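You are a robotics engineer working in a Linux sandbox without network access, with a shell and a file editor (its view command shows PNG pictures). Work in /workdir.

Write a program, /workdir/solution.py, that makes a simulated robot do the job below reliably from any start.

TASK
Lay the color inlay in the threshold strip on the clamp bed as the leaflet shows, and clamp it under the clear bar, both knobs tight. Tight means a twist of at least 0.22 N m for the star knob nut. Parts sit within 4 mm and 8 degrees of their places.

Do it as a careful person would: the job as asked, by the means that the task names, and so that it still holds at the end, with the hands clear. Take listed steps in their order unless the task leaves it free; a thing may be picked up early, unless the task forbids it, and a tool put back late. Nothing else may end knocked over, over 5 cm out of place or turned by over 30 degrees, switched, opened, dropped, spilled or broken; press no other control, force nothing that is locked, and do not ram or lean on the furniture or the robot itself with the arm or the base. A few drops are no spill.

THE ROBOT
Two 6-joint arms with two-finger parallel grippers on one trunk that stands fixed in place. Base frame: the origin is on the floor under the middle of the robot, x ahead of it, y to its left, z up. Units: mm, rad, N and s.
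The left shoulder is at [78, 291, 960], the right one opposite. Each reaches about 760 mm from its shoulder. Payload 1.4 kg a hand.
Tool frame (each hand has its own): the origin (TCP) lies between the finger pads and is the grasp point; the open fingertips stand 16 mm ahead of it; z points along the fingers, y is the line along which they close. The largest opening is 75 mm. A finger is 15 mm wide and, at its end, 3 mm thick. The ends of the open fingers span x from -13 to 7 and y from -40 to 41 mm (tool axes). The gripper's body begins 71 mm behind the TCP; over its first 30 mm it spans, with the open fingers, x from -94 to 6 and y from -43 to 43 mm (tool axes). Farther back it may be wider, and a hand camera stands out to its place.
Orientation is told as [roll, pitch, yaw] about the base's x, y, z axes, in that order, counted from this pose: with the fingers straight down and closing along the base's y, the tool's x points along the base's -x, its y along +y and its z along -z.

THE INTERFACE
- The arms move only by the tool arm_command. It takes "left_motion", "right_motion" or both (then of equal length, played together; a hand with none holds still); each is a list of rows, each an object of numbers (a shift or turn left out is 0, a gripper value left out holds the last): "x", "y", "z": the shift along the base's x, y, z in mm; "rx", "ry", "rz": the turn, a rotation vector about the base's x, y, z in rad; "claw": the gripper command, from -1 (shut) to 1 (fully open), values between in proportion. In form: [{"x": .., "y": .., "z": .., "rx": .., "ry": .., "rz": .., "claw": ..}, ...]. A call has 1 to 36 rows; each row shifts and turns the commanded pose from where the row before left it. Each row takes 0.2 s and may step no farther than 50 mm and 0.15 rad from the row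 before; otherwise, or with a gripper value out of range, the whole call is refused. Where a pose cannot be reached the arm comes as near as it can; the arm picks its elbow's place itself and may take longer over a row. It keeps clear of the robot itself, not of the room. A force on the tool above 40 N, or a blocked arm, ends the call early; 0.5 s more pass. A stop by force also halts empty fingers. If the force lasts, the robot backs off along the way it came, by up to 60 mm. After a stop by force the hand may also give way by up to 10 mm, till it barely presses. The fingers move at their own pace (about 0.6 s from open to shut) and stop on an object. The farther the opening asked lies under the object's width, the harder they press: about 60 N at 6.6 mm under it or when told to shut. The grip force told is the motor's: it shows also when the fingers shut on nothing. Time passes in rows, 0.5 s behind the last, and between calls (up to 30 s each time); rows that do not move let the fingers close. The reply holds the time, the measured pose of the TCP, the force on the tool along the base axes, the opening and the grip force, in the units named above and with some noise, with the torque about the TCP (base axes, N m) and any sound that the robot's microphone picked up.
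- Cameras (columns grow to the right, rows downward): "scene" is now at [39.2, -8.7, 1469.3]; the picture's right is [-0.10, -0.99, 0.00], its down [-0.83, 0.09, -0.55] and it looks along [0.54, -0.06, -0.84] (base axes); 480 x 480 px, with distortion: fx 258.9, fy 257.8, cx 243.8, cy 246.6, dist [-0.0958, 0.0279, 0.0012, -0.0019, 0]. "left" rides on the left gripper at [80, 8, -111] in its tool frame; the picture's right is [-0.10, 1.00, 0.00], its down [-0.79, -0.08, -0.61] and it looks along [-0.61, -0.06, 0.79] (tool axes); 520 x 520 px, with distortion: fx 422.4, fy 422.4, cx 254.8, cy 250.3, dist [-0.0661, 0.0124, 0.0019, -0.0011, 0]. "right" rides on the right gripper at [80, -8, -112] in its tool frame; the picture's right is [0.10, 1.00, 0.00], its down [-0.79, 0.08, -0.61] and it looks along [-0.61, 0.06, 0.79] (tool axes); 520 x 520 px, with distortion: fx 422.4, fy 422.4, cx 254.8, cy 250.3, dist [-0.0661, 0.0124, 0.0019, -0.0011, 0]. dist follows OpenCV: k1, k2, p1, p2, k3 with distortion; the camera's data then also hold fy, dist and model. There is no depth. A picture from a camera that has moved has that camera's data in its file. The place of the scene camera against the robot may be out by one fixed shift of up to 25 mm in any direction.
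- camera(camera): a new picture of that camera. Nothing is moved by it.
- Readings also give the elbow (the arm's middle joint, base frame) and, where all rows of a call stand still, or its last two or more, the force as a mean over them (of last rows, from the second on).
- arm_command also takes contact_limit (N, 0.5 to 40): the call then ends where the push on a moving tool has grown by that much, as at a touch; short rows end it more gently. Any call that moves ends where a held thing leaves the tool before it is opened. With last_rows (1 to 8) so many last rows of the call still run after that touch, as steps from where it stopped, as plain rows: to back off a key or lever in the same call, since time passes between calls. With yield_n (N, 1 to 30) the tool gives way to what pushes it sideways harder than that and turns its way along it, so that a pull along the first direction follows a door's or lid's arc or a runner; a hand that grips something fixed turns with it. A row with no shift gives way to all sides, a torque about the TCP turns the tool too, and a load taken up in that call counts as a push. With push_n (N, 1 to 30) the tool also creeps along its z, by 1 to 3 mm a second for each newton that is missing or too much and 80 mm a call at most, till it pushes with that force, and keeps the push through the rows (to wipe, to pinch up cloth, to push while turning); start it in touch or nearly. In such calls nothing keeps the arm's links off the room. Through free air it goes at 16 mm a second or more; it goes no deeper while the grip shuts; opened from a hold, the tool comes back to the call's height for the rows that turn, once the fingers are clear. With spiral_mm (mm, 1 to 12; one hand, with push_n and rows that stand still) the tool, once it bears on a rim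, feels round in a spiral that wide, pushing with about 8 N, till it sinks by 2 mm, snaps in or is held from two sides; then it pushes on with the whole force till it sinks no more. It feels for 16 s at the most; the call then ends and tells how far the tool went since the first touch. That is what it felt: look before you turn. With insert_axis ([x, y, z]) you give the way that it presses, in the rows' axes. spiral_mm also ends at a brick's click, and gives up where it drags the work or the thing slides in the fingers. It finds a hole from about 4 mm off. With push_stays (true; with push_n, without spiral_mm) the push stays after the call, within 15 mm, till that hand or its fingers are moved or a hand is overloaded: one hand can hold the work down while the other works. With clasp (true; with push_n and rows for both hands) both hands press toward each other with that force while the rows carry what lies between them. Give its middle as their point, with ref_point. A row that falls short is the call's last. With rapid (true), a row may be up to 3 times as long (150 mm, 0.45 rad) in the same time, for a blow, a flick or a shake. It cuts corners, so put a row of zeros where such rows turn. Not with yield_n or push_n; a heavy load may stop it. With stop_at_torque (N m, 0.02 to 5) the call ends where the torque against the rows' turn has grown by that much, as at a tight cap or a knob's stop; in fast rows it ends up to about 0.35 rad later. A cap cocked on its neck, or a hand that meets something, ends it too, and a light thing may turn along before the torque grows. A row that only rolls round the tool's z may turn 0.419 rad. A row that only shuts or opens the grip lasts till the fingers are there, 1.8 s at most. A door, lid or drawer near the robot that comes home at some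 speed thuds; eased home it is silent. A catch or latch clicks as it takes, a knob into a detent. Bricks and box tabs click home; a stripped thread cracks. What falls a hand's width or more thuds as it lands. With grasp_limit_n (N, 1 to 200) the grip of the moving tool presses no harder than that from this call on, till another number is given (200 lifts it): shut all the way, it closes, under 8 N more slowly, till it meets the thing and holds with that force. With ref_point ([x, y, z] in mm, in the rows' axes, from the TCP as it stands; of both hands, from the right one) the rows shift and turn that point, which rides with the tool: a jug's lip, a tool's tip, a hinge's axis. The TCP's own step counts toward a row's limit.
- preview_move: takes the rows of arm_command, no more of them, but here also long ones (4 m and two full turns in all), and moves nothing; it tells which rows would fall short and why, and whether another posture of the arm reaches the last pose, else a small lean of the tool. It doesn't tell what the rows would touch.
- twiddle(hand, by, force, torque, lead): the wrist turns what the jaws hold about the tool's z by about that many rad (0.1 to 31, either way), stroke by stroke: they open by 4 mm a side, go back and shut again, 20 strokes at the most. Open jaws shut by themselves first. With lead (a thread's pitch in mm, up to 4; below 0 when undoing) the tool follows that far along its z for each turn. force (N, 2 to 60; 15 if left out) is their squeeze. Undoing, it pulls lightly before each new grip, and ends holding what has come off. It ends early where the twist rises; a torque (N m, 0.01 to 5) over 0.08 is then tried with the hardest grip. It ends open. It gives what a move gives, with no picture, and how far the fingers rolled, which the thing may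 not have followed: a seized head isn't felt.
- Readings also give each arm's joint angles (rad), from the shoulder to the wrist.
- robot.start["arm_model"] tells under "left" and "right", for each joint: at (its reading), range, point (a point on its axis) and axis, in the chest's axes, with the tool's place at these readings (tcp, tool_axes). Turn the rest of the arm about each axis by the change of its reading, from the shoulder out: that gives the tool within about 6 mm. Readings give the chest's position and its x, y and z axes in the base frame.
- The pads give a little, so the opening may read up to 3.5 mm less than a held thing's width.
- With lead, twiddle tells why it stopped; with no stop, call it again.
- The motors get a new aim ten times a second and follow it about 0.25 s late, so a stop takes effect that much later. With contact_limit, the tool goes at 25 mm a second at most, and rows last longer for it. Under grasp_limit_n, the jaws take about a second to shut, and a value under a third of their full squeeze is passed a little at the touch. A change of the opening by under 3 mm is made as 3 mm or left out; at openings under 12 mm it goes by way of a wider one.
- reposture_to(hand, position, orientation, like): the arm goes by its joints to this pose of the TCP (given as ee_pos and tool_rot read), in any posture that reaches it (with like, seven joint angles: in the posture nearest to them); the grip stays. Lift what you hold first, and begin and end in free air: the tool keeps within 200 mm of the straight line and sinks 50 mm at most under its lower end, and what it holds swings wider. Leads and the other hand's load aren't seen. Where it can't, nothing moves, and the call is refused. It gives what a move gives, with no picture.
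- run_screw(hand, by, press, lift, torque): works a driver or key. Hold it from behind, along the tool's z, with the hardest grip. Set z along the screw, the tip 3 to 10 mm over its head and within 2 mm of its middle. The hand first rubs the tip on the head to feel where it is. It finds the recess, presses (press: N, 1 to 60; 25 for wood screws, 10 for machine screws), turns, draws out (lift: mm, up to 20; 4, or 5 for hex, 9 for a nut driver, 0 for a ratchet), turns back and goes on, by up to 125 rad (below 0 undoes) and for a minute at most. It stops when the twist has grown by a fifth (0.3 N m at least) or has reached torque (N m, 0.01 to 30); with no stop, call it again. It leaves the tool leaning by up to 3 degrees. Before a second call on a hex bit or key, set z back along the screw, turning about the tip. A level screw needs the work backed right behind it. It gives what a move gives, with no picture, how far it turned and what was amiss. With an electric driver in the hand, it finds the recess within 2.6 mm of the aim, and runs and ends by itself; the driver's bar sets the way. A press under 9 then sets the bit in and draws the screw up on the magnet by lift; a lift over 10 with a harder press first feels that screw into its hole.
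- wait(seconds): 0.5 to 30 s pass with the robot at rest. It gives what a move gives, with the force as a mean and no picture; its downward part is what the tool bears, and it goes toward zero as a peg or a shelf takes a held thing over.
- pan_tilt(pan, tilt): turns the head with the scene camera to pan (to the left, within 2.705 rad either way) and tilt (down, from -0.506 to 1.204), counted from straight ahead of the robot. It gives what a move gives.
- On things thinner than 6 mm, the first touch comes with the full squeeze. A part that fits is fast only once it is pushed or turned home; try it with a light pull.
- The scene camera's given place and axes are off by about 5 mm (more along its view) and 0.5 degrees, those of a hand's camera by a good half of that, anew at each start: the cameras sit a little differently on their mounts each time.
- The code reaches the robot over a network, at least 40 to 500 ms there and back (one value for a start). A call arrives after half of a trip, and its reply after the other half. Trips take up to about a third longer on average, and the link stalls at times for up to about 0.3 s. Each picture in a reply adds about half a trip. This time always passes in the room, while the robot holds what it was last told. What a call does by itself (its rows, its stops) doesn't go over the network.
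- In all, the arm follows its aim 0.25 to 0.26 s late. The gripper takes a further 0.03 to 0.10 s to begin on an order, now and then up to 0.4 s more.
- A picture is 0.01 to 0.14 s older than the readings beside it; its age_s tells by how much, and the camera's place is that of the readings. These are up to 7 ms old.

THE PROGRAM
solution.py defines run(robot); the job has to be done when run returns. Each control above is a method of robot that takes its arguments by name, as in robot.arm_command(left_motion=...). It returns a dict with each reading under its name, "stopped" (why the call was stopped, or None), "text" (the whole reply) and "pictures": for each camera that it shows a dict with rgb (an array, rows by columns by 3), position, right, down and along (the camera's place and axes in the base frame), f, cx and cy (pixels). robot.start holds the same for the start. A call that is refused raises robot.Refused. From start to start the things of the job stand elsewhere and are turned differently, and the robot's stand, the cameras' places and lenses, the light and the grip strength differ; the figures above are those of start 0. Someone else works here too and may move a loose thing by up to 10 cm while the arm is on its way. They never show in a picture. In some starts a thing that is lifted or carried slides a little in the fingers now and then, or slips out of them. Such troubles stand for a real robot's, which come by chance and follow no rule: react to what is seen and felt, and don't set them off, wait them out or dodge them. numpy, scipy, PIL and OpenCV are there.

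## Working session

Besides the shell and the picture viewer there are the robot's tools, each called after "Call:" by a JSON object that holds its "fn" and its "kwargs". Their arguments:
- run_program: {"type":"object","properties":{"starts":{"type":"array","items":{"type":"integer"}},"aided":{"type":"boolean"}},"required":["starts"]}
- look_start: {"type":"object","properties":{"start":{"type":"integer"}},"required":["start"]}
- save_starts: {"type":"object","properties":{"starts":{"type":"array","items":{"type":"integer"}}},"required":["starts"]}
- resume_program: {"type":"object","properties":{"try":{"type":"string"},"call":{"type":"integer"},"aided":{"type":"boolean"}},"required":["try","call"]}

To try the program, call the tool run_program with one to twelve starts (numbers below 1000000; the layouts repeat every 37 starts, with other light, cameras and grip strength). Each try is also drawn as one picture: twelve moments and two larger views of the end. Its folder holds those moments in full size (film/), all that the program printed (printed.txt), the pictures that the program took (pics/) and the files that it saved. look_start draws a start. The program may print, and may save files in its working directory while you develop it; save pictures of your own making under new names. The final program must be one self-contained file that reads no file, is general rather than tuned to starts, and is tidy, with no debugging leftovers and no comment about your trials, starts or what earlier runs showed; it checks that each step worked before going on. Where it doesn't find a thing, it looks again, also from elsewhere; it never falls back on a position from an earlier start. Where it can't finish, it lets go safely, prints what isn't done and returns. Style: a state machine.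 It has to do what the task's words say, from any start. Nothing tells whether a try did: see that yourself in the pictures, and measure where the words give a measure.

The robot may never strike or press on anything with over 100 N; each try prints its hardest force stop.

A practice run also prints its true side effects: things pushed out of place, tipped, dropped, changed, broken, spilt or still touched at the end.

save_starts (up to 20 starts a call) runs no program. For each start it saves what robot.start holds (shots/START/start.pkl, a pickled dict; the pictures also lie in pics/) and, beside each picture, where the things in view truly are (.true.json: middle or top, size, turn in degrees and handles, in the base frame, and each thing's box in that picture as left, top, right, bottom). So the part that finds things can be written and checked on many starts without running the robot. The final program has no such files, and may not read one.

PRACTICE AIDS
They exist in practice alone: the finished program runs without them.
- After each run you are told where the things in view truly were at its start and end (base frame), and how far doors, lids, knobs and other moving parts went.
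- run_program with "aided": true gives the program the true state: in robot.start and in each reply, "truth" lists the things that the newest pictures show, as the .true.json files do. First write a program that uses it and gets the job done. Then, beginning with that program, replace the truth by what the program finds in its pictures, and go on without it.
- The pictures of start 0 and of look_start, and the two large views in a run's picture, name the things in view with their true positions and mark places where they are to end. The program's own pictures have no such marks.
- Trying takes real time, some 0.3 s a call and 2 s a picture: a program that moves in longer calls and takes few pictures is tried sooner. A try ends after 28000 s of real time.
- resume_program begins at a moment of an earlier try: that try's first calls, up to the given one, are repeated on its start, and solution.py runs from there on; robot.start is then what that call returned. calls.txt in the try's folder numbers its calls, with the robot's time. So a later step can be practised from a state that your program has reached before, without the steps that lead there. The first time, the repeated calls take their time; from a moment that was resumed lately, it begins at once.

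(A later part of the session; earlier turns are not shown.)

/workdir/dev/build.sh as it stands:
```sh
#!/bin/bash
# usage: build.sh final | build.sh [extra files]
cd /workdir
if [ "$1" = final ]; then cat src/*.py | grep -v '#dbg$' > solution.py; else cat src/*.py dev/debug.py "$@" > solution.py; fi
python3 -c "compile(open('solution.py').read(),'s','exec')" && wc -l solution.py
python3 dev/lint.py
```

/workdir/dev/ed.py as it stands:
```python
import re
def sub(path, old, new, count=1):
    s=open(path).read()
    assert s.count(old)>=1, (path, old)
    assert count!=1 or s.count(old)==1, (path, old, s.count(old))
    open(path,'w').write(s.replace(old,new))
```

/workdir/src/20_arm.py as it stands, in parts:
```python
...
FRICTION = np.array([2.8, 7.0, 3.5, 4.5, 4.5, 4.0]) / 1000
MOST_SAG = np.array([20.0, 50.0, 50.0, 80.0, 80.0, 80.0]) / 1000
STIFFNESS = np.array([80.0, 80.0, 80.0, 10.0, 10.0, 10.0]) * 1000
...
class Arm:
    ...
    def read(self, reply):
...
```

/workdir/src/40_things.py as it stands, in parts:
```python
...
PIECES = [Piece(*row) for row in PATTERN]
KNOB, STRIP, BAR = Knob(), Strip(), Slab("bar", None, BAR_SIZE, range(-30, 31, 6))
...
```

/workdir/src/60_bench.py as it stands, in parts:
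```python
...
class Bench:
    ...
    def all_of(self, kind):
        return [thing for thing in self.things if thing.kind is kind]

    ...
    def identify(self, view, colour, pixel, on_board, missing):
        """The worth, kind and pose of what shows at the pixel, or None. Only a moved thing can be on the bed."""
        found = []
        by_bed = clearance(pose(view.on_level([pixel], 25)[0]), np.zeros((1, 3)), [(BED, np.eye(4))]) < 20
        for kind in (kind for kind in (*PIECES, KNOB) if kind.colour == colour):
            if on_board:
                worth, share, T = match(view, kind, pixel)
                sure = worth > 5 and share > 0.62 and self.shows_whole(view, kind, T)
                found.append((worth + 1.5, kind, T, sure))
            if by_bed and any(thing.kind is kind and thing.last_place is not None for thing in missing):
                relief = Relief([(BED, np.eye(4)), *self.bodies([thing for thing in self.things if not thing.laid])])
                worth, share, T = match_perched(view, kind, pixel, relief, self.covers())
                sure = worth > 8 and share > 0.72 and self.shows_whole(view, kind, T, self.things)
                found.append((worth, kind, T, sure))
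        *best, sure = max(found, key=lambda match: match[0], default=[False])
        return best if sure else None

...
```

```bash
cd /workdir && python3 - <<'E'
exec(open('dev/ed.py').read())
sub('src/20_arm.py', "MOST_SAG = np.array([20.0, 50.0, 50.0, 80.0, 80.0, 80.0]) / 1000", "MOST_SAG = np.array([20.0, 60.0, 100.0, 80.0, 80.0, 80.0]) / 1000")
sub('src/60_bench.py', """        for kind in (kind for kind in (*PIECES, KNOB) if kind.colour == colour):
            if on_board:""", """        for kind in (*PIECES, KNOB):
            if kind.colour != colour or all(thing.laid for thing in self.all_of(kind)):
                continue
            if on_board:""")
E
grep -n "identify" src/*.py; cat /tmp/u5.py; cat src/90_job.py
```

```text
src/60_bench.py:333:            found = [self.identify(view, colour, pixel, on_board, alike) for colour, pixel in spots
src/60_bench.py:345:    def identify(self, view, colour, pixel, on_board, missing):
exec(open('dev/fake.py').read())
b=snap_bench('053_start73',653); V=loadviews('runs/053_start73'); P=np.array([-198,365.5,5.3]); ims=[]
for v in V[1:234]:
    px=v.project(P)
    if v.name=='left' and v.is_free(px) and (v.T[:3,2]@(P-v.T[:3,3]))>0:
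        b.weigh_light(v,v.name)
        s=[(c,p) for c,p in seeds(v) if np.linalg.norm(p-px)<45]
        out=[]
        for c,p in s:
            if c==KNOB.colour:
                w,sh,T=match(v,KNOB,p); w2,sh2,_=match(v,PIECES[0],p); out.append((np.round(p-px),round(w,1),round(sh,2),round(np.degrees(tilt(T))),round(np.degrees(heading(T))),b.shows_whole(v,KNOB,T),'piece',round(w2,1),round(sh2,2)))
        print(v.index,px,round(np.linalg.norm(P-v.T[:3,3])),[c for c,p in s],out)
        im=cv2.copyMakeBorder(canvas(v),60,60,60,60,0); u,w=np.rint(px).astype(int); c=cv2.resize(im[w:w+120,u:u+120],None,fx=2,fy=2); cv2.putText(c,str(v.index),(3,15),0,0.5,(0,255,255)); ims.append(c)
tile(ims,6)


# ----------------------------------------------------------------- the state machine

State = enum.Enum("State", "SURVEY CHOOSE ADJUST INSPECT FIND FETCH TAKE SHIFT LAY CHECK TIGHTEN RECOVER RETIRE DONE")
Step = collections.namedtuple("Step", "kind place")
STEPS = [Step(STRIP, 0), *(Step(piece, place) for piece in PIECES for place in (0, 1)),
         Step(BAR, 0), Step(KNOB, 0), Step(KNOB, 1)]
ROW = [Step(piece, 0) for piece in PIECES] + [Step(piece, 1) for piece in reversed(PIECES)]
MOST_SETBACKS, MOST_GRIPS, MOST_TOWS, MOST_SLIDES, EASY = 8, 14, 10, 12, 6.0


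class Job:
    """Goes through the leaflet's steps; each state does its part and names the state to follow."""

    def __init__(self, robot):
        self.robot = robot
        self.bench = Bench(robot)
        self.worker = Worker(self.bench)
        self.done, self.surveyed, self.inspected, self.tight = {}, False, False, False
        self.step = self.thing = self.planner = self.arm = self.sliding = self.trouble = None
        self.setbacks, self.grips, self.slides = (collections.Counter() for _ in range(3))
        self.tows, self.jams = 0, []

    def run(self, state=State.SURVEY):
        while state is not State.DONE:
            snapshot(self, state)  #dbg
            log("STATE", state.name, self.step and (self.step.kind.name, self.step.place), CALLS())  #dbg
            try:
                state = getattr(self, state.name.lower())()
            except (Setback, self.robot.Refused, ValueError, IndexError, TypeError, RuntimeError) as trouble:
                self.trouble = trouble
                isinstance(trouble, Setback) or log("CRASH", __import__("traceback").format_exc())  #dbg
                log("SETBACK", trouble)  #dbg
                state = State.DONE if state is State.RETIRE else State.RECOVER
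        left = [f"laying a {step.kind.name}" for step in STEPS if step not in self.done]
        left += [f"bringing a {piece.kind.name} to its place" for piece in self.bench.inlaid()
                 if abs(piece.gap - piece.kind.own_gap) > 4]
        left += ["tightening the knobs"] * (not self.tight)
        print(f"Not done: {', '.join(left)} ({self.trouble})." if left else "The inlay is laid and clamped.")

    def survey(self):
        self.bench.survey()
        self.surveyed = True
        return State.CHOOSE

    def choose(self):
        """Takes up the first step that is not done, with the loose thing nearest to its place."""
        self.done = {step: thing for step, thing in self.done.items() if thing.laid}
        step = next((step for step in STEPS if step not in self.done), None)
        if step is None:
            self.step = None
            return State.TIGHTEN
        self.sliding = self.to_slide(step)
        if self.sliding and self.slides[step] < MOST_SLIDES:
            self.slides[step] += 1
            return State.ADJUST
        goal = self.worker.place_of(*step)

        def remoteness(thing):
            place = thing.last_place if thing.T is None else thing.middle
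            return 400 if place is None else abs(place[1] - 3 * goal[1, 3])

        if step != self.step:
            self.step = step
            self.thing = min((thing for thing in self.bench.all_of(step.kind) if not thing.laid), key=remoteness)
            self.planner = Planner(self.bench, self.thing, goal)
        return State.FIND

    def to_slide(self, step):
        """The laid piece that has to be slid before the step, with the gap that it is to have; or None.

        A piece that goes in between two others needs all the groove's slack. Before the bar, that is shared out again.
        """
        wanted = dict.fromkeys(ROW[4:6], PIECES[-1].own_gap - 0.3) if step.kind is BAR else {}
        if step in ROW:
            k = ROW.index(step)
            wanted = {ROW[j]: SLACK * (ROW[j].place == (j < k)) for j in (k - 1, k + 1) if 0 <= j < len(ROW)}
        if not wanted or any(other not in self.done for other in wanted):
            return None
        pairs = [(self.done[other], gap) for other, gap in wanted.items()]
        piece, gap = max(pairs, key=lambda pair: abs(pair[0].gap - pair[1]))
        return (piece, gap) if abs(max(piece.gap, 0) - gap) > 1.4 else None

    def adjust(self):
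        piece, gap = self.sliding
        self.inspected = False
        if not self.worker.check_piece(self.worker.slide(piece, gap), piece):
            piece.forget()
            self.step = None
            raise Setback(f"the {piece.kind.name} has left its seat")
        return State.CHOOSE

    def inspect(self):
        """Looks the whole inlay over before it is covered; a piece that has left its seat is to be laid again."""
        for place in (0, 1):
            pieces = [self.done[Step(kind, place)] for kind in PIECES]
            point = np.mean([piece.middle for piece in pieces], axis=0)
            view = self.bench.look_at(self.bench.nearest_arm(point), point, 230, 0.0, 0.4)
            if view is None:
                raise Setback("the inlay cannot be looked over")
            self.worker.fit_inlay(view)
            for piece in [piece for piece in pieces if not self.worker.shows_seated(piece, view)]:
                if not self.worker.piece_is_seated(piece, view):
                    piece.forget()
            if all(piece.laid for piece in pieces):
                pieces[-1].gap = max(piece.gap for piece in pieces)
        if not all(thing.laid for thing in self.done.values()):
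            raise Setback("a piece has left its seat")
        self.inspected = True
        return State.CHOOSE

    def find(self):
        self.bench.search([self.thing], self.thing.last_place)
        if self.thing.T is None:
            raise Setback(f"a {self.thing.kind.name} cannot be found")
        return State.FETCH if self.thing.kind is BAR else State.TAKE

    def fetch(self):
        """One hand takes the bar where it lies, or both bring it to the front; from far behind, it is towed first.

        The hands pass close over the inlay, so that is looked over between these moves, unless the bar lies on it.
        """
        if not self.inspected and self.thing.middle[2] < BED_TOP:
            return State.INSPECT
        self.inspected = False
        plan, behind = self.planner.pick(), self.thing.middle[0] > 50
        if plan and not behind:
            return State.TAKE
        grip_cost, clasp = plan.cost if plan else np.inf, Clasp(self.bench, self.planner)
        cost = min(grip_cost, clasp.cost)
        if behind and cost > EASY + 3 * len(self.jams) and self.tows < MOST_TOWS:
            tow = Tow(self.bench, self.thing, cost > 16, self.jams)
            if tow.cost < cost + EASY:
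                self.tows += 1
                tow.draw()
                return State.FIND
        if grip_cost <= clasp.cost + 0.5:
            return State.TAKE
        clasp.carry()
        return State.FIND

    def take(self):
        self.grips[self.step] += 1
        self.arm = self.worker.take(self.planner)
        cost = self.planner.laying(self.arm, self.arm.in_hand[None])[0][0]
        log("  laying cost", cost)  #dbg
        return State.LAY if cost < (6 if self.grips[self.step] < 3 else np.inf) else State.SHIFT

    def shift(self):
        """The grip will not do for laying the thing: it is put down where a better one can be had."""
        if self.grips[self.step] > MOST_GRIPS:
            raise Setback(f"no grip will do for laying the {self.thing.kind.name}")
        self.worker.put_aside(self.arm, self.planner)
        return State.FIND

    def lay(self):
        goal = self.planner.laying(self.arm, self.arm.in_hand[None])[1][0]
        if self.step.kind is STRIP:
            self.worker.lay_slab(self.arm, goal, 8)
        elif self.step.kind is BAR:
            self.worker.lay_slab(self.arm, goal, STUD_TOP - goal[2, 3])
        elif self.step.kind is KNOB:
            self.worker.start_knob(self.arm, goal)
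        else:
            self.worker.lay_piece(self.arm, goal)
        return State.CHECK

    def check(self):
        if self.step.kind is STRIP:
            in_place = self.worker.fit_inlay(self.bench.look(self.arm)).share > 0.7
        elif self.step.kind is BAR:
            in_place = self.worker.bar_is_seated(self.thing)
        elif self.step.kind is KNOB:
            in_place = self.worker.knob_is_on(self.bench.look(self.arm), self.thing)
        else:
            self.thing.seat, self.thing.laid = self.step.kind.seats[self.step.place], True
            in_place = self.worker.check_piece(self.arm, self.thing)
        if not in_place:
            if self.step.kind is not BAR:
                self.thing.forget()
            raise Setback(f"the {self.thing.kind.name} does not lie in its place")
        self.thing.laid, self.done[self.step] = True, self.thing
        return State.CHOOSE

    def tighten(self):
        """Takes the knobs in turn. The first to bear levers the bar up against the other, so it is eased again."""
        left, right = (Screw(self.bench, self.done[Step(KNOB, place)]) for place in (0, 1))
        if left.level > Screw.NEARLY_DOWN:
            left.turn_down(Screw.NEARLY_DOWN, Screw.SNUG)
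        for screw, torque, back in ((right, Screw.SNUG, STROKE), (left, Screw.FIRM, 0), (right, Screw.FIRM, 0),
                                    (left, Screw.FIRM, 0)):
            if not screw.turn_down(Screw.LOWEST, torque, back):
                screw.knob.laid = False
                raise Setback("a knob turns without getting tight")
        self.tight = True
        return State.RETIRE

    def recover(self):
        """Empties the hands and has another go at the step, unless it has failed too often."""
        self.setbacks[self.step] += 1
        if self.setbacks[self.step] > MOST_SETBACKS + 2:
            return State.RETIRE
        for arm in sorted(self.bench.arms, key=lambda arm: bool(arm.held)) if self.surveyed else ():
            if arm.held:
                self.bench.use(arm)
            self.worker.back_off(arm)
            if arm.held:
                self.worker.put_aside(arm, self.planner)
        if self.setbacks[self.step] > MOST_SETBACKS:
            return State.RETIRE
        return State.CHOOSE if self.surveyed else State.SURVEY

    def retire(self):
        for arm in self.bench.arms:
            if arm.held:
                self.worker.set_down(arm)
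        for arm in self.bench.arms:
            self.bench.park(arm)
        return State.DONE


def run(robot):
    Job(robot).run()
```

```bash
cd /workdir && cat src/80_work.py
```

```text
# ----------------------------------------------------------------- handling

STRIP_PLACE = shifted(ACROSS, BED_TOP * UP)
BAR_PLACE = shifted(STRIP_PLACE, (GROOVE_FLOOR + PIECE_HEIGHT) * UP)
KEPT_DOWN = 1.3


def screwed(T, angle):
    """A knob's pose after turning it down its thread by an angle, or by each of several."""
    return T @ pose(np.multiply.outer(angle, -UP * PITCH / math.tau), rot_z(-angle))


def flush(kind, in_hand):
    """The pose in the hand that a thing takes if the pads square it up."""
    jaw = max(kind.jaws, key=lambda jaw: abs(in_hand[1, :3] @ jaw.axis))
    axis = in_hand[:3, :3] @ jaw.axis
    grip = apply(inverse(in_hand), 12 * UP) * (1, 0, 1) if kind.long else jaw.centre
    R = rot_exp(np.cross(axis, (0, np.sign(axis[1]), 0))) @ in_hand[:3, :3]
    return pose(apply(in_hand, grip) * (1, 0, 1) - R @ grip, R)


class Worker:
    """The single acts of the job: taking a thing, putting it down, laying it in its place."""

    def __init__(self, bench):
        self.bench = bench
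        self.strip = bench.all_of(STRIP)[0]

    def place_of(self, kind, place):
        if kind is KNOB:
            return pose((0, STUD_PLACE * (1 - 2 * place), STUD_TOP))
        return self.strip.T @ kind.seats[place] if kind in PIECES else STRIP_PLACE if kind is STRIP else BAR_PLACE

    def remeasure(self, thing, view):
        """Fits a resting thing anew in a picture; it is forgotten if it is not there.

        A small part is recognised afresh, unless the way that it was thought to lie suits the picture better.
        """
        kind, before, covers = thing.kind, thing.T, self.bench.covers([thing])
        self.bench.notice(view, thing)
        if kind.long:
            thing.forget()
            thing.T = refit_slab([view], kind, before, covers, 14, 0.6)
        elif not thing.laid:
            old, *new = (best_fit([view], kind, [T], resting_doubt(kind, T), covers, 5)
                         for T in (before, thing.T) if T is not None)
            log("  refit", old.share, old.count, show(offset(old.T, before)), [(round(fit.share, 2), fit.count) for fit in new])  #dbg
            if old.count > 15 and old.share > (new[0].share + 0.1 if new else 0.5):
                thing.T = old.T

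    def grasp(self, planner):
        """Looks closely at the thing and closes a hand on it. Returns the plan that was followed."""
        bench, thing, looked = self.bench, planner.thing, None
        for _ in range(4):
            plan = planner.pick(looked)
            if plan is None:
                if not thing.laid:
                    self.drag_clear(thing)
                raise Setback(f"no grip on the {thing.kind.name} is in reach")
            arm = plan.arm
            log("plan", thing.kind.name, arm.name, plan.cost, describe(plan.T), plan.T[:3, 3], plan.opening)  #dbg
            if looked is arm and np.all(np.less(distance(raised(plan.T, 45), arm.tool), (30, 0.35))):
                break
            bench.use(arm)
            bench.travel(arm, raised(plan.T, 45), FULL_OPENING)
            self.remeasure(thing, bench.look(arm))
            if thing.T is None:
                thing.tried.append(plan.T)
                raise Setback(f"the {thing.kind.name} is not where it was")
            looked = arm
        thing.tried.append(plan.T)
        arm.move(raised(plan.T, 17), 10, plan.opening)
        arm.settle(raised(plan.T, 11), 1.5)
        if np.linalg.norm(arm.press(plan.T, step=4)[:3]) > 1.3:
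            arm.press(plan.T)
        arm.relax()
        if offset(arm.tool, plan.T)[2] > 2:
            arm.press(shifted(plan.T, -UP))
        log("  at grip", show(offset(arm.tool, plan.T)))  #dbg
        arm.set_opening(0, thing.kind.force)
        log("  closed", arm.opening, show(offset(arm.tool, plan.T)))  #dbg
        if not max(6, plan.opening - (50 if thing.kind.long else 28)) < arm.opening < plan.opening - 3:
            self.release(arm, plan.opening)
            raise Setback(f"the grip on the {thing.kind.name} missed")
        return plan

    def take(self, planner):
        """Grips and lifts the thing. Returns the arm that holds it."""
        bench, thing, plan = self.bench, planner.thing, self.grasp(planner)
        arm, unswung = plan.arm, inverse(plan.arm.tool) @ thing.T
        arm.held, arm.in_hand = thing, inverse(arm.tool) @ plan.swung
        if thing.kind.long:
            arm.lag.load_changed()
        arm.move(shifted(arm.tool, (36 if thing.kind.long else 30) * UP))
        least_share = 0.25 if thing.kind is BAR else 0.45
        self.fit_held(arm, [bench.look(arm)], [unswung, flush(thing.kind, arm.in_hand)], least_share)
        return arm

    def fit_held(self, arm, views, others=(), least_share=0.45):
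        """Measures how the held thing sits in the hand, starting from how it last did and from some other poses."""
        thing, kind, starts = arm.held, arm.held.kind, [arm.in_hand, *others]
        turn = 0.02 if kind.long else 2.5 / kind.radius
        doubt = in_axes(arm.tool[:3, :3], spread(2.5, 1.5, 2, turn / 3, turn / 2, turn / 2))
        fit = best_fit(views, kind, arm.tool @ np.array(starts), doubt, self.bench.covers([thing]), 10)
        if fit.share < 0.7 and not kind.long:
            x, z, dip = grid((0, -4, 4), (0, 4), np.radians((0, -12, 12, -25, 25)))
            slid = pose(np.c_[x, 0 * x, z + 12], rot_y(dip)) @ pose(-12 * UP) @ arm.in_hand
            other = best_fit(views, kind, arm.tool @ slid, doubt, self.bench.covers([thing]), 6)
            fit = other if other.share > fit.share + 0.15 else fit
        log("  held", fit.share, fit.count, "moved", show(offset(inverse(arm.tool) @ fit.T, arm.in_hand)), "opening", arm.opening)  #dbg
        if arm.opening < 6 or fit.share < least_share:
            raise Setback(f"the {kind.name} does not sit in the hand as it should")
        thing.T, arm.in_hand = fit.T, inverse(arm.tool) @ fit.T

    def release(self, arm, opening=None, rise=40):
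        """Opens the fingers a little and draws the hand up."""
        self.bench.carry(arm)
        if arm.held and arm.held.kind.long:
            arm.lag.unload()
        arm.relax(down=KEPT_DOWN * bool(arm.held))
        arm.set_opening(arm.opening + 11 if opening is None else opening)
        arm.held = None
        arm.move(raised(arm.tool, rise), 8)
        arm.play([], 3, FULL_OPENING)

    def back_off(self, arm):
        """Draws a hand up from where it was stopped; what it has lost is forgotten, and what is stuck is let go."""
        arm.play([], 2)
        self.bench.carry(arm)
        if arm.held and arm.opening < 6:
            arm.held.forget()
            arm.held = None
            arm.lag.unload()
        T = arm.tool
        if not arm.held:
            if T[2, 3] < STUD_TOP + 40 and arm.opening < FULL_OPENING - 5:
                self.release(arm)
            elif T[2, 3] < STUD_TOP:
                arm.move(raised(T, 30), 8)
        elif arm.model.joints(shifted(T, 25 * UP))[1] and arm.press(shifted(T, 25 * UP))[2] < -14:
            arm.press(T)
            self.release(arm)

    def put_aside(self, arm, planner):
        """Puts the held thing down at the board's front, as upright as the hand can turn it.

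        A long thing that touches down with one end is pressed on, so that it swivels level in the grip.
        """
        bench, thing = self.bench, arm.held
        cost, poses = planner.staging(arm, arm.in_hand[None])
        if not np.isfinite(cost[0]):
            raise Setback(f"there is no place to put the {thing.kind.name} down")
        log("stage", cost[0], describe(poses[0]), poses[0][:3, 3], np.degrees(tilt(poses[0] @ arm.in_hand)))  #dbg
        bench.use(arm)
        bench.travel(arm, shifted(poses[0], 25 * UP))
        bench.look(arm)
        arm.move(shifted(poses[0], 10 * UP))
        arm.press(shifted(poses[0], -UP), -0.5 * UP)
        flat = shifted(poses[0], (6 - apply(poses[0], finger_points(arm.opening))[:, 2].min()) * UP)
        if thing.kind.long and flat[2, 3] < poses[0][2, 3] - 10 and arm.model.joints(flat, 0.02)[1]:
            arm.press(flat, step=5)
            arm.in_hand = inverse(flat) @ pose(thing.T[:3, 3] * (1, 1, 0), rot_z(heading(thing.T)))
        self.release(arm)
        self.remeasure(thing, bench.look(arm))

    def set_down(self, arm):
        """Lowers the held thing over the front of the board till it touches, and lets go."""
        with contextlib.suppress(Setback):
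            self.bench.travel(arm, pose((STAGE[0][0], arm.tool[1, 3], STUD_TOP + 60), arm.tool[:3, :3]))
        with contextlib.suppress(Setback):
            while arm.tool[2, 3] > TABLE and arm.press(shifted(arm.tool, -12 * UP))[2] < 5:
                pass
        self.release(arm)

    def hand_at(self, arm, T, height=0.0):
        return shifted(T, np.multiply.outer(height, UP)) @ inverse(arm.in_hand)

    def post_observer(self, arm, point):
        """Brings the other hand to where its camera sees a point near the busy one. Returns the hands that look."""
        bench, other = self.bench, self.bench.other(arm)
        T = bench.vantage(other, point, 220, None, 0.6, arm)
        if T is None:
            return [arm]
        bench.travel(other, T, FULL_OPENING)
        return [arm, other]

    def hover_slab(self, arm, goal, end):
        """Holds a long thing high over its goal, anew if it has slid in the hand. Returns the hands that look."""
        bench, kind = self.bench, arm.held.kind
        for _ in range(3):
            bench.use(arm)
            before, grip = arm.in_hand, pose(inverse(arm.in_hand)[:3, 3] * (1, 0, 0))
            spare = -drooping(before, kind.corners)[:, 2].min() * np.array([1, 0.5, 0])
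            hovers = self.hand_at(arm, goal, STUD_TOP + 12 - goal[2, 3] + spare)
            bench.travel(arm, hovers[np.argmax(arm.model.joints(hovers, 0.02)[1] | (spare <= 0))])
            lookers = self.post_observer(arm, end)
            slid = before @ pose(np.outer(range(-72, 73, 8), (1, 0, 0)))
            dipped = before @ grip @ pose(R=rot_y(np.radians((-9, -6, -3, 3, 6, 9)))) @ inverse(grip)
            self.fit_held(arm, [bench.look(looker) for looker in lookers], [*slid, *dipped, flush(kind, before)])
            if distance(before, arm.in_hand)[0] < 16:
                break
        return lookers

    def lay_slab(self, arm, goal, clear):
        """Brings the strip or the bar over its pins or studs, lines it up under both cameras and lowers it."""
        bench, thing = self.bench, arm.held
        ends = np.outer((1, -1), (thing.kind.size[0] / 2 - 18, 0, 0))
        lookers = self.hover_slab(arm, goal, np.array([0, arm.side * ends[0, 0], goal[2, 3] + clear + 15]))

        def height():
            bench.carry(arm)
            log("  ends", apply(inverse(goal) @ thing.T, ends).ravel())  #dbg
            return apply(thing.T, ends)[:, 2].max() - goal[2, 3]

        turns = np.linspace(0, 2 * math.tau, 20)
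        rattle = np.c_[np.c_[np.cos(turns), np.sin(turns)] * 1.5 * np.sin(turns / 4)[:, None] ** 2, np.full(20, -2.0)]
        for aside in [(0, 0), (0, 0), (0, 3), (0, -3), (2, 0), (-2, 0), (0, 6), (0, -6)]:
            aim = shifted(goal, (*aside, 0))
            arm.move(self.hand_at(arm, aim, clear + 6))
            self.fit_held(arm, [bench.look(looker) for looker in lookers])
            log("  over", show(offset(thing.T, goal)))  #dbg
            arm.settle(self.hand_at(arm, aim, clear + 3), 0.6)
            arm.press(self.hand_at(arm, aim, clear - 7), -UP)
            if height() < clear - 3:
                arm.follow(self.hand_at(arm, aim, np.maximum(np.linspace(clear - 7, 7 - clear, 20), 0)), rattle, 2)
                self.fit_held(arm, [bench.look(looker) for looker in lookers], least_share=0.25)
                if height() < max(3, clear - 7):
                    self.release(arm)
                    thing.T = STRIP_PLACE if thing is self.strip else goal
                    return
        raise Setback(f"the {thing.kind.name} does not go down in its place")

    def tamp(self, point, force, drag=None):
        """Presses shut fingers down on a point, and may then drag it along. Returns how far above it they bore."""
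        bench, ways = self.bench, []
        R = attitude(*grid(degrees(-180, 165, 15), degrees(-42, 42, 14), degrees(-45, 45, 15)))
        poses = pose(point - fingertips(R, 1.0), R)
        for arm in bench.arms:
            cost = np.maximum(posture_cost(arm, poses), posture_cost(arm, shifted(poses, 45 * UP)))
            cost += room_cost(hand_room(arm, shifted(poses, 5 * UP), 0, bench.obstacles()))
            ways.append((cost.min(), arm, poses[cost.argmin()]))
        cost, arm, T = min(ways, key=lambda way: way[0])
        if not np.isfinite(cost):
            raise Setback("no finger reaches there")
        bench.use(arm)
        bench.travel(arm, shifted(T, 45 * UP), FULL_OPENING)
        bench.look(arm)
        arm.set_opening(0, 30)
        arm.move(shifted(T, 24 * UP))
        height = arm.press(T, -force * UP)[2]
        if drag is not None:
            arm.press(shifted(T, drag), -force * UP)
        arm.relax()
        arm.move(shifted(arm.tool, 40 * UP), 8)
        arm.play([], 3, FULL_OPENING)
        log("  tamped", point, describe(T), height)  #dbg
        return height

    def drag_clear(self, thing):
        """Draws a thing that no grip can get round into the open."""
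        ways = 25 * rot_z(degrees(0, 330, 30))[:, :, 0]
        obstacles = [(BED, np.eye(4)), *self.bench.bodies([thing])]
        room = clearance(shifted(thing.T, ways + 2 * UP), thing.kind.surface, obstacles) - 0.05 * ways[:, 0]
        top = apply(thing.T, thing.kind.crowns[(thing.kind.rests[:, 2] @ thing.T[2, :3]).argmax()])
        self.tamp(top, 6 if thing.kind.long else 2, ways[room.argmax()])
        thing.forget()

    def bar_is_seated(self, bar):
        """Whether the bar lies round its studs and flat on the pieces: by a look at both ends, in doubt by feel."""
        bench, ends = self.bench, np.outer((1, -1), (STUD_PLACE, 0, 0))
        views = [bench.look_at(bench.nearest_arm(end), end, 220, None, 0.6) for end in apply(BAR_PLACE, ends)]
        views, covers = [view for view in views if view], bench.covers([bar])
        starts = [BAR_PLACE @ pose((a + b) / 2 * UP, rot_y((b - a) / (2 * STUD_PLACE)))
                  for a, b in itertools.product((0, 6, 12, 19), repeat=2)]
        fit = best_fit(views, BAR, starts, spread(2, 2, 2, 0.015, 0.01, 0.01), covers, 8)
        off = abs(apply(fit.T, ends) - apply(BAR_PLACE, ends)).max()
        log("  bar", fit.share, fit.count, (apply(fit.T, ends) - apply(BAR_PLACE, ends)).ravel())  #dbg
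        seated = fit.share > 0.45 and off < 2.5
        in_place = spread(1, 1, 1, 0.003, 0.003, 0.003)
        if not seated and best_fit(views, BAR, [BAR_PLACE], in_place, covers, 3).share > 0.25:
            seated = all([-6 < self.tamp(point, 3) < 2.5 for point in apply(BAR_PLACE, 0.7 * ends + BAR_SIZE[2] * UP)])
        bar.T = BAR_PLACE if seated else fit.T
        return seated

    def start_knob(self, arm, goal):
        """Sets a knob on its stud and gives it one stroke, till a light pull shows that the thread has it."""
        bench, knob = self.bench, arm.held
        bench.travel(arm, self.hand_at(arm, goal, HOVER))
        for aside in [(0, 0), (0, 0), (2.5, 0), (-2.5, 0), (0, 2.5), (0, -2.5)]:
            aim = shifted(goal, (*aside, 0))
            arm.move(self.hand_at(arm, aim, 9))
            self.fit_held(arm, [bench.look(arm)])
            arm.settle(self.hand_at(arm, aim, 3))
            if arm.press(self.hand_at(arm, aim, -1), -2 * UP)[2] > 5:
                raise Setback("something is in the way of the knob")
            turns = np.linspace(0, STROKE, 25)
            reachable = arm.model.joints(self.hand_at(arm, screwed(aim, turns)), 0.02)[1]
            turns = turns[np.cumprod(reachable | (turns < 0.5)) > 0]
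            arm.follow(self.hand_at(arm, screwed(aim, turns), -1), -2 * UP)
            T = arm.tool
            if arm.press(T, 3 * UP)[2] < 4:
                arm.press(T)
                self.release(arm, rise=HOVER)
                knob.T = screwed(goal, turns[-1])
                return
            arm.follow(self.hand_at(arm, aim @ pose(R=rot_z(-turns[::-1])), 9))
        raise Setback("the knob does not take its thread")

    def knob_is_on(self, view, knob):
        """Whether the knob that was let go shows upright on its stud; if so, its turn is taken from the picture."""
        fit = best_fit([view], KNOB, screwed(knob.T, np.radians((0, -15, 15))), spread(1, 1, 1, 0.01, 0.01, 0.2),
                       self.bench.covers([knob]), 6)
        log("  knob", fit.share, fit.count, show(offset(fit.T, knob.T)))  #dbg
        if fit.share < 0.4:
            return False
        knob.T = screwed(knob.T, -offset(fit.T, knob.T)[5])
        return True

    def fit_inlay(self, view):
        """Fits the strip and the pieces in it as one body, so that they agree with this picture."""
        bench, parts = self.bench, [self.strip] + self.bench.inlaid()
        outlines = [(part.in_strip, thing_outline(part.kind, part.T, bench.covers([part]))) for part in parts]

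        def outline(view, eye, reach):
            for M, own in outlines:
                for points, tangents, out, likeness in own(view, apply(inverse(M), eye), reach):
                    yield apply(M, points), tangents @ M[:3, :3].T, out @ M[:3, :3].T, likeness

        starts = [(self.strip.T, narrowing(8)), *((shifted(STRIP_PLACE, (0, y, 0)), (4, 2, 2)) for y in (-1.5, 0, 1.5))]
        doubt = spread(0.7, 0.7, 0.3, 0.002, 0.002, 0.005)
        fits = [fit_edges([view], T, outline, doubt, reaches, STRIP_PLACE) for T, reaches in starts]
        fit = max(fits, key=lambda fit: fit.count)
        log("  inlay", fit.share, fit.count, show(offset(fit.T, STRIP_PLACE)))  #dbg
        if fit.share > 0.5:
            for part in parts:
                part.T = fit.T @ part.in_strip
        return fit

    def lay_piece(self, arm, goal):
        """Sets a piece into the groove by feel, and lets go once a picture shows it between the walls.

        It comes down tipped, a little aside and inward of its seat, so that its near edge is sure to
        enter. That edge is drawn against its wall, the piece is levelled and slid out to its neighbour.
        Where the fingers lean so far that their heels straddle the inlay, those are kept over its middle.
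        """
        bench, piece, kind = self.bench, arm.held, arm.held.kind
        seat = inverse(self.strip.T) @ goal
        inward, slides = inward_of(seat), np.arange(-2, 12, 0.25)
        ends = [(solid, self.strip.T) for solid in STRIP.solids[3:]]
        ends += [(laid.kind.solids[0], self.strip.T @ laid.in_strip) for laid in bench.inlaid()]
        room = clearance(self.strip.T @ shifted(seat, np.outer(slides, inward)), kind.rim, ends)
        gap, home, snug = slides[np.minimum(room, 4).argmax()], slides[(room > 0).argmax()], room.max() < 4
        near_side, heel = -np.sign(goal[0, 1]), apply(inverse(arm.in_hand), HEEL)
        outward, to_wall = -self.strip.T[:3, :3] @ inward, near_side * goal[:3, 1]
        swivel = -1 / heel[0] if heel[2] < PIECE_HEIGHT + 6 else 0.0

        def hand(height, aside, slide, tip=math.radians(4.5)):
            across = -near_side * aside
            T = pose((kind.slant * across, across, height), rot_z(swivel * across) @ rot_x(-near_side * tip))
            return self.hand_at(arm, self.strip.T @ shifted(seat, slide * inward) @ T)

        log("  gap", gap, home, room.max(), heel)  #dbg
        bench.travel(arm, hand(40, 2.5, gap))
        for aside, along in ((2.5, 0), (2.5, 0), (1.5, 1), (3.5, -1), (1.0, 1.8), (2.5, -1.8), (2.0, 0)):
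            arm.move(hand(18, aside, gap + along))
            view = bench.look(arm)
            self.fit_inlay(view)
            self.fit_held(arm, [view])
            arm.settle(hand(16, aside, gap + along), 0.8 if snug else 1.5)
            if not snug:
                arm.settle(hand(7, aside, gap + along), 1.0)
            if arm.press(hand(1, aside, gap + along), -1.0 * UP)[2] > 5:
                continue
            arm.press(hand(1.2, -0.5, gap + along), 1.6 * to_wall - 0.7 * UP)
            if snug:
                arm.press(hand(0.4, -0.5, gap + along, math.radians(1)), 1.7 * to_wall - UP)
            arm.press(hand(0, -0.5, gap + along, 0), 0.8 * to_wall - 1.8 * UP)
            for push in (1.6, 2.8):
                arm.press(hand(0, 0, gap if snug else home, 0), push * outward * (not snug) - UP)
                arm.relax(down=KEPT_DOWN)
                self.fit_inlay(bench.look(arm))
                off = apply(inverse(self.strip.T), piece.T[:3, 3]) - seat[:3, 3]
                log("  set", off @ inward, off)  #dbg
                if snug or off @ inward < 1.6 or abs(off[1]) > 1.5:
                    break
            piece.gap = off @ inward
            if abs(off[1]) < 1.5 and off[2] < 3 and -3 < piece.gap < gap + 2:
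                return self.release(arm)
        raise Setback(f"the {kind.name} does not go into the groove")

    def slide(self, piece, gap):
        """Slides a laid piece along the groove, with those in its way, till it has the gap. Returns the arm."""
        arm, way = self.grasp(Planner(self.bench, piece, piece.T)).arm, gap - piece.gap
        along, start = np.sign(way) * self.strip.T[:3, :3] @ inward_of(piece.seat), arm.tool
        for force in (0.0, 0.3, 0.6, 1.0, 1.6, 2.4):
            if arm.press(shifted(start, abs(way) * along), force * along + 0.2 * UP)[:3] @ along > -0.7:
                break
        piece.gap = gap
        self.release(arm)
        return arm

    def shows_seated(self, piece, view):
        """Whether a piece looks like lying in its seat, and no more like riding on either rim."""
        inward, covers, fits = inward_of(piece.seat), self.bench.covers([piece]), []
        seat, doubt = self.strip.T @ piece.seat, spread(0.4, 2, 0.15, 0.003, 0.003, 0.02)
        ways = [*itertools.product([0], (0, 2.5, 5), [0]), *itertools.product((1, -1), (0, 4), (1.2, 3, 5, 8))]
        for side, slide, aside in ways:
            ride = pose((0, side * aside, 1.5 * abs(side)), rot_x(0.1 * side))
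            T = self.strip.T @ shifted(piece.seat, slide * inward) @ ride
            fit = fit_edges([view], T, thing_outline(piece.kind, T, covers), doubt, (3, 2, 2))
            aside = apply(inverse(seat), fit.T[:3, 3])[1]
            possible = side * aside > 0.3 if side else abs(aside) < 1.2
            fits.append((fit.count * fit.share * possible, fit))
        (worth, seated), (riding, _) = (max(some, key=lambda found: found[0]) for some in (fits[:3], fits[3:]))
        piece.gap = (seated.T[:3, 3] - seat[:3, 3]) @ self.strip.T[:3, :3] @ inward
        log("  lies", seated.share, seated.count, "ratio", riding / (worth + 1e-6), "slide", piece.gap)  #dbg
        return seated.share > 0.6 and riding < 1.22 * worth and piece.gap > -1.8

    def piece_is_seated(self, piece, view):
        """Whether the piece shows in its seat in this picture, or else from the front, where riding shows best."""
        if self.shows_seated(piece, view):
            return True
        view = self.bench.look_at(self.bench.nearest_arm(piece.middle), piece.middle, 190, 0.0, 0.55)
        return bool(view and self.fit_inlay(view) and self.shows_seated(piece, view))

    def check_piece(self, arm, piece):
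        """Whether a piece that was just let go lies in its seat; those outward of it can be no farther from theirs."""
        piece.T, view = self.strip.T @ piece.in_strip, self.bench.look(arm)
        self.fit_inlay(view)
        if not self.piece_is_seated(piece, view):
            return False
        for other in self.bench.inlaid():
            if other.seat[0, 3] / piece.seat[0, 3] > 1:
                other.gap = min(other.gap, piece.gap)
            other.T = self.strip.T @ other.in_strip
        return True
```

```bash
cd /workdir && dev/build.sh final && python3 dev/lint.py solution.py u; awk 'length>120' solution.py | wc -l; grep -n "dbg\|log(\|record(\|trace(\|open(" solution.py | head; python3 -c "import solution; print('ok')"; mkdir -p bak/16 && cp -r src bak/16/ && cp solution.py bak/16/final_solution.py && wc -l solution.py && sed -n 1,60p solution.py
```

```text
2884 solution.py
unused def choose
unused def adjust
unused def inspect
unused def find
unused def fetch
unused def lay
unused def check
unused def tighten
unused def recover
unused def retire
unused local outside in alike
0
53:def rot_log(R):
93:    turn = rot_log(T[..., :3, :3] @ np.swapaxes(origin[..., :3, :3], -1, -2))
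538:    logs = np.log(colour + 4)
1363:    return np.log((colour[..., 0] + 4) / (colour[..., 1] + 4))
1367:    return np.log((colour[..., 0] + 4) / (colour[..., 2] + 4))
1512:        pixels = math.sqrt(np.trace(J @ doubt @ J.T)) * view.focal[0] / np.linalg.norm(point - view.T[:3, 3])
ok
2884 solution.py
"""Lays the colour inlay in the threshold strip and clamps it under the clear bar."""

import collections
import contextlib
import enum
import functools
import itertools
import math

import cv2
import numpy as np
from scipy.optimize import least_squares
from scipy.spatial import ConvexHull
from scipy.spatial.transform import Rotation


# ----------------------------------------------------------------- geometry

UP = np.array([0.0, 0.0, 1.0])
FINGERS_DOWN = np.diag([-1.0, 1.0, -1.0])


def spin(axis, angle):
    """The rotation about axis 0, 1 or 2; an array of angles gives an array of rotations."""
    R = np.zeros(np.shape(angle) + (3, 3))
    i, j = (axis + 1) % 3, (axis + 2) % 3
    R[..., axis, axis] = 1
    R[..., i, i] = R[..., j, j] = np.cos(angle)
    R[..., j, i] = np.sin(angle)
    R[..., i, j] = -R[..., j, i]
    return R


def rot_x(angle):
    return spin(0, angle)


def rot_y(angle):
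    return spin(1, angle)


def rot_z(angle):
    return spin(2, angle)


def rot_exp(v):
    v = np.asarray(v, float)
    angle = np.linalg.norm(v, axis=-1)[..., None, None]
    K = np.cross(np.eye(3), v[..., None, :])
    return np.eye(3) + np.sinc(angle / math.pi) * K + np.sinc(angle / math.tau) ** 2 / 2 * K @ K


def rot_log(R):
    return Rotation.from_matrix(R.reshape(-1, 3, 3)).as_rotvec().reshape(R.shape[:-1])


def unit(v):
    v = np.asarray(v, float)
    return v / (np.linalg.norm(v, axis=-1, keepdims=True) + 1e-12)
```

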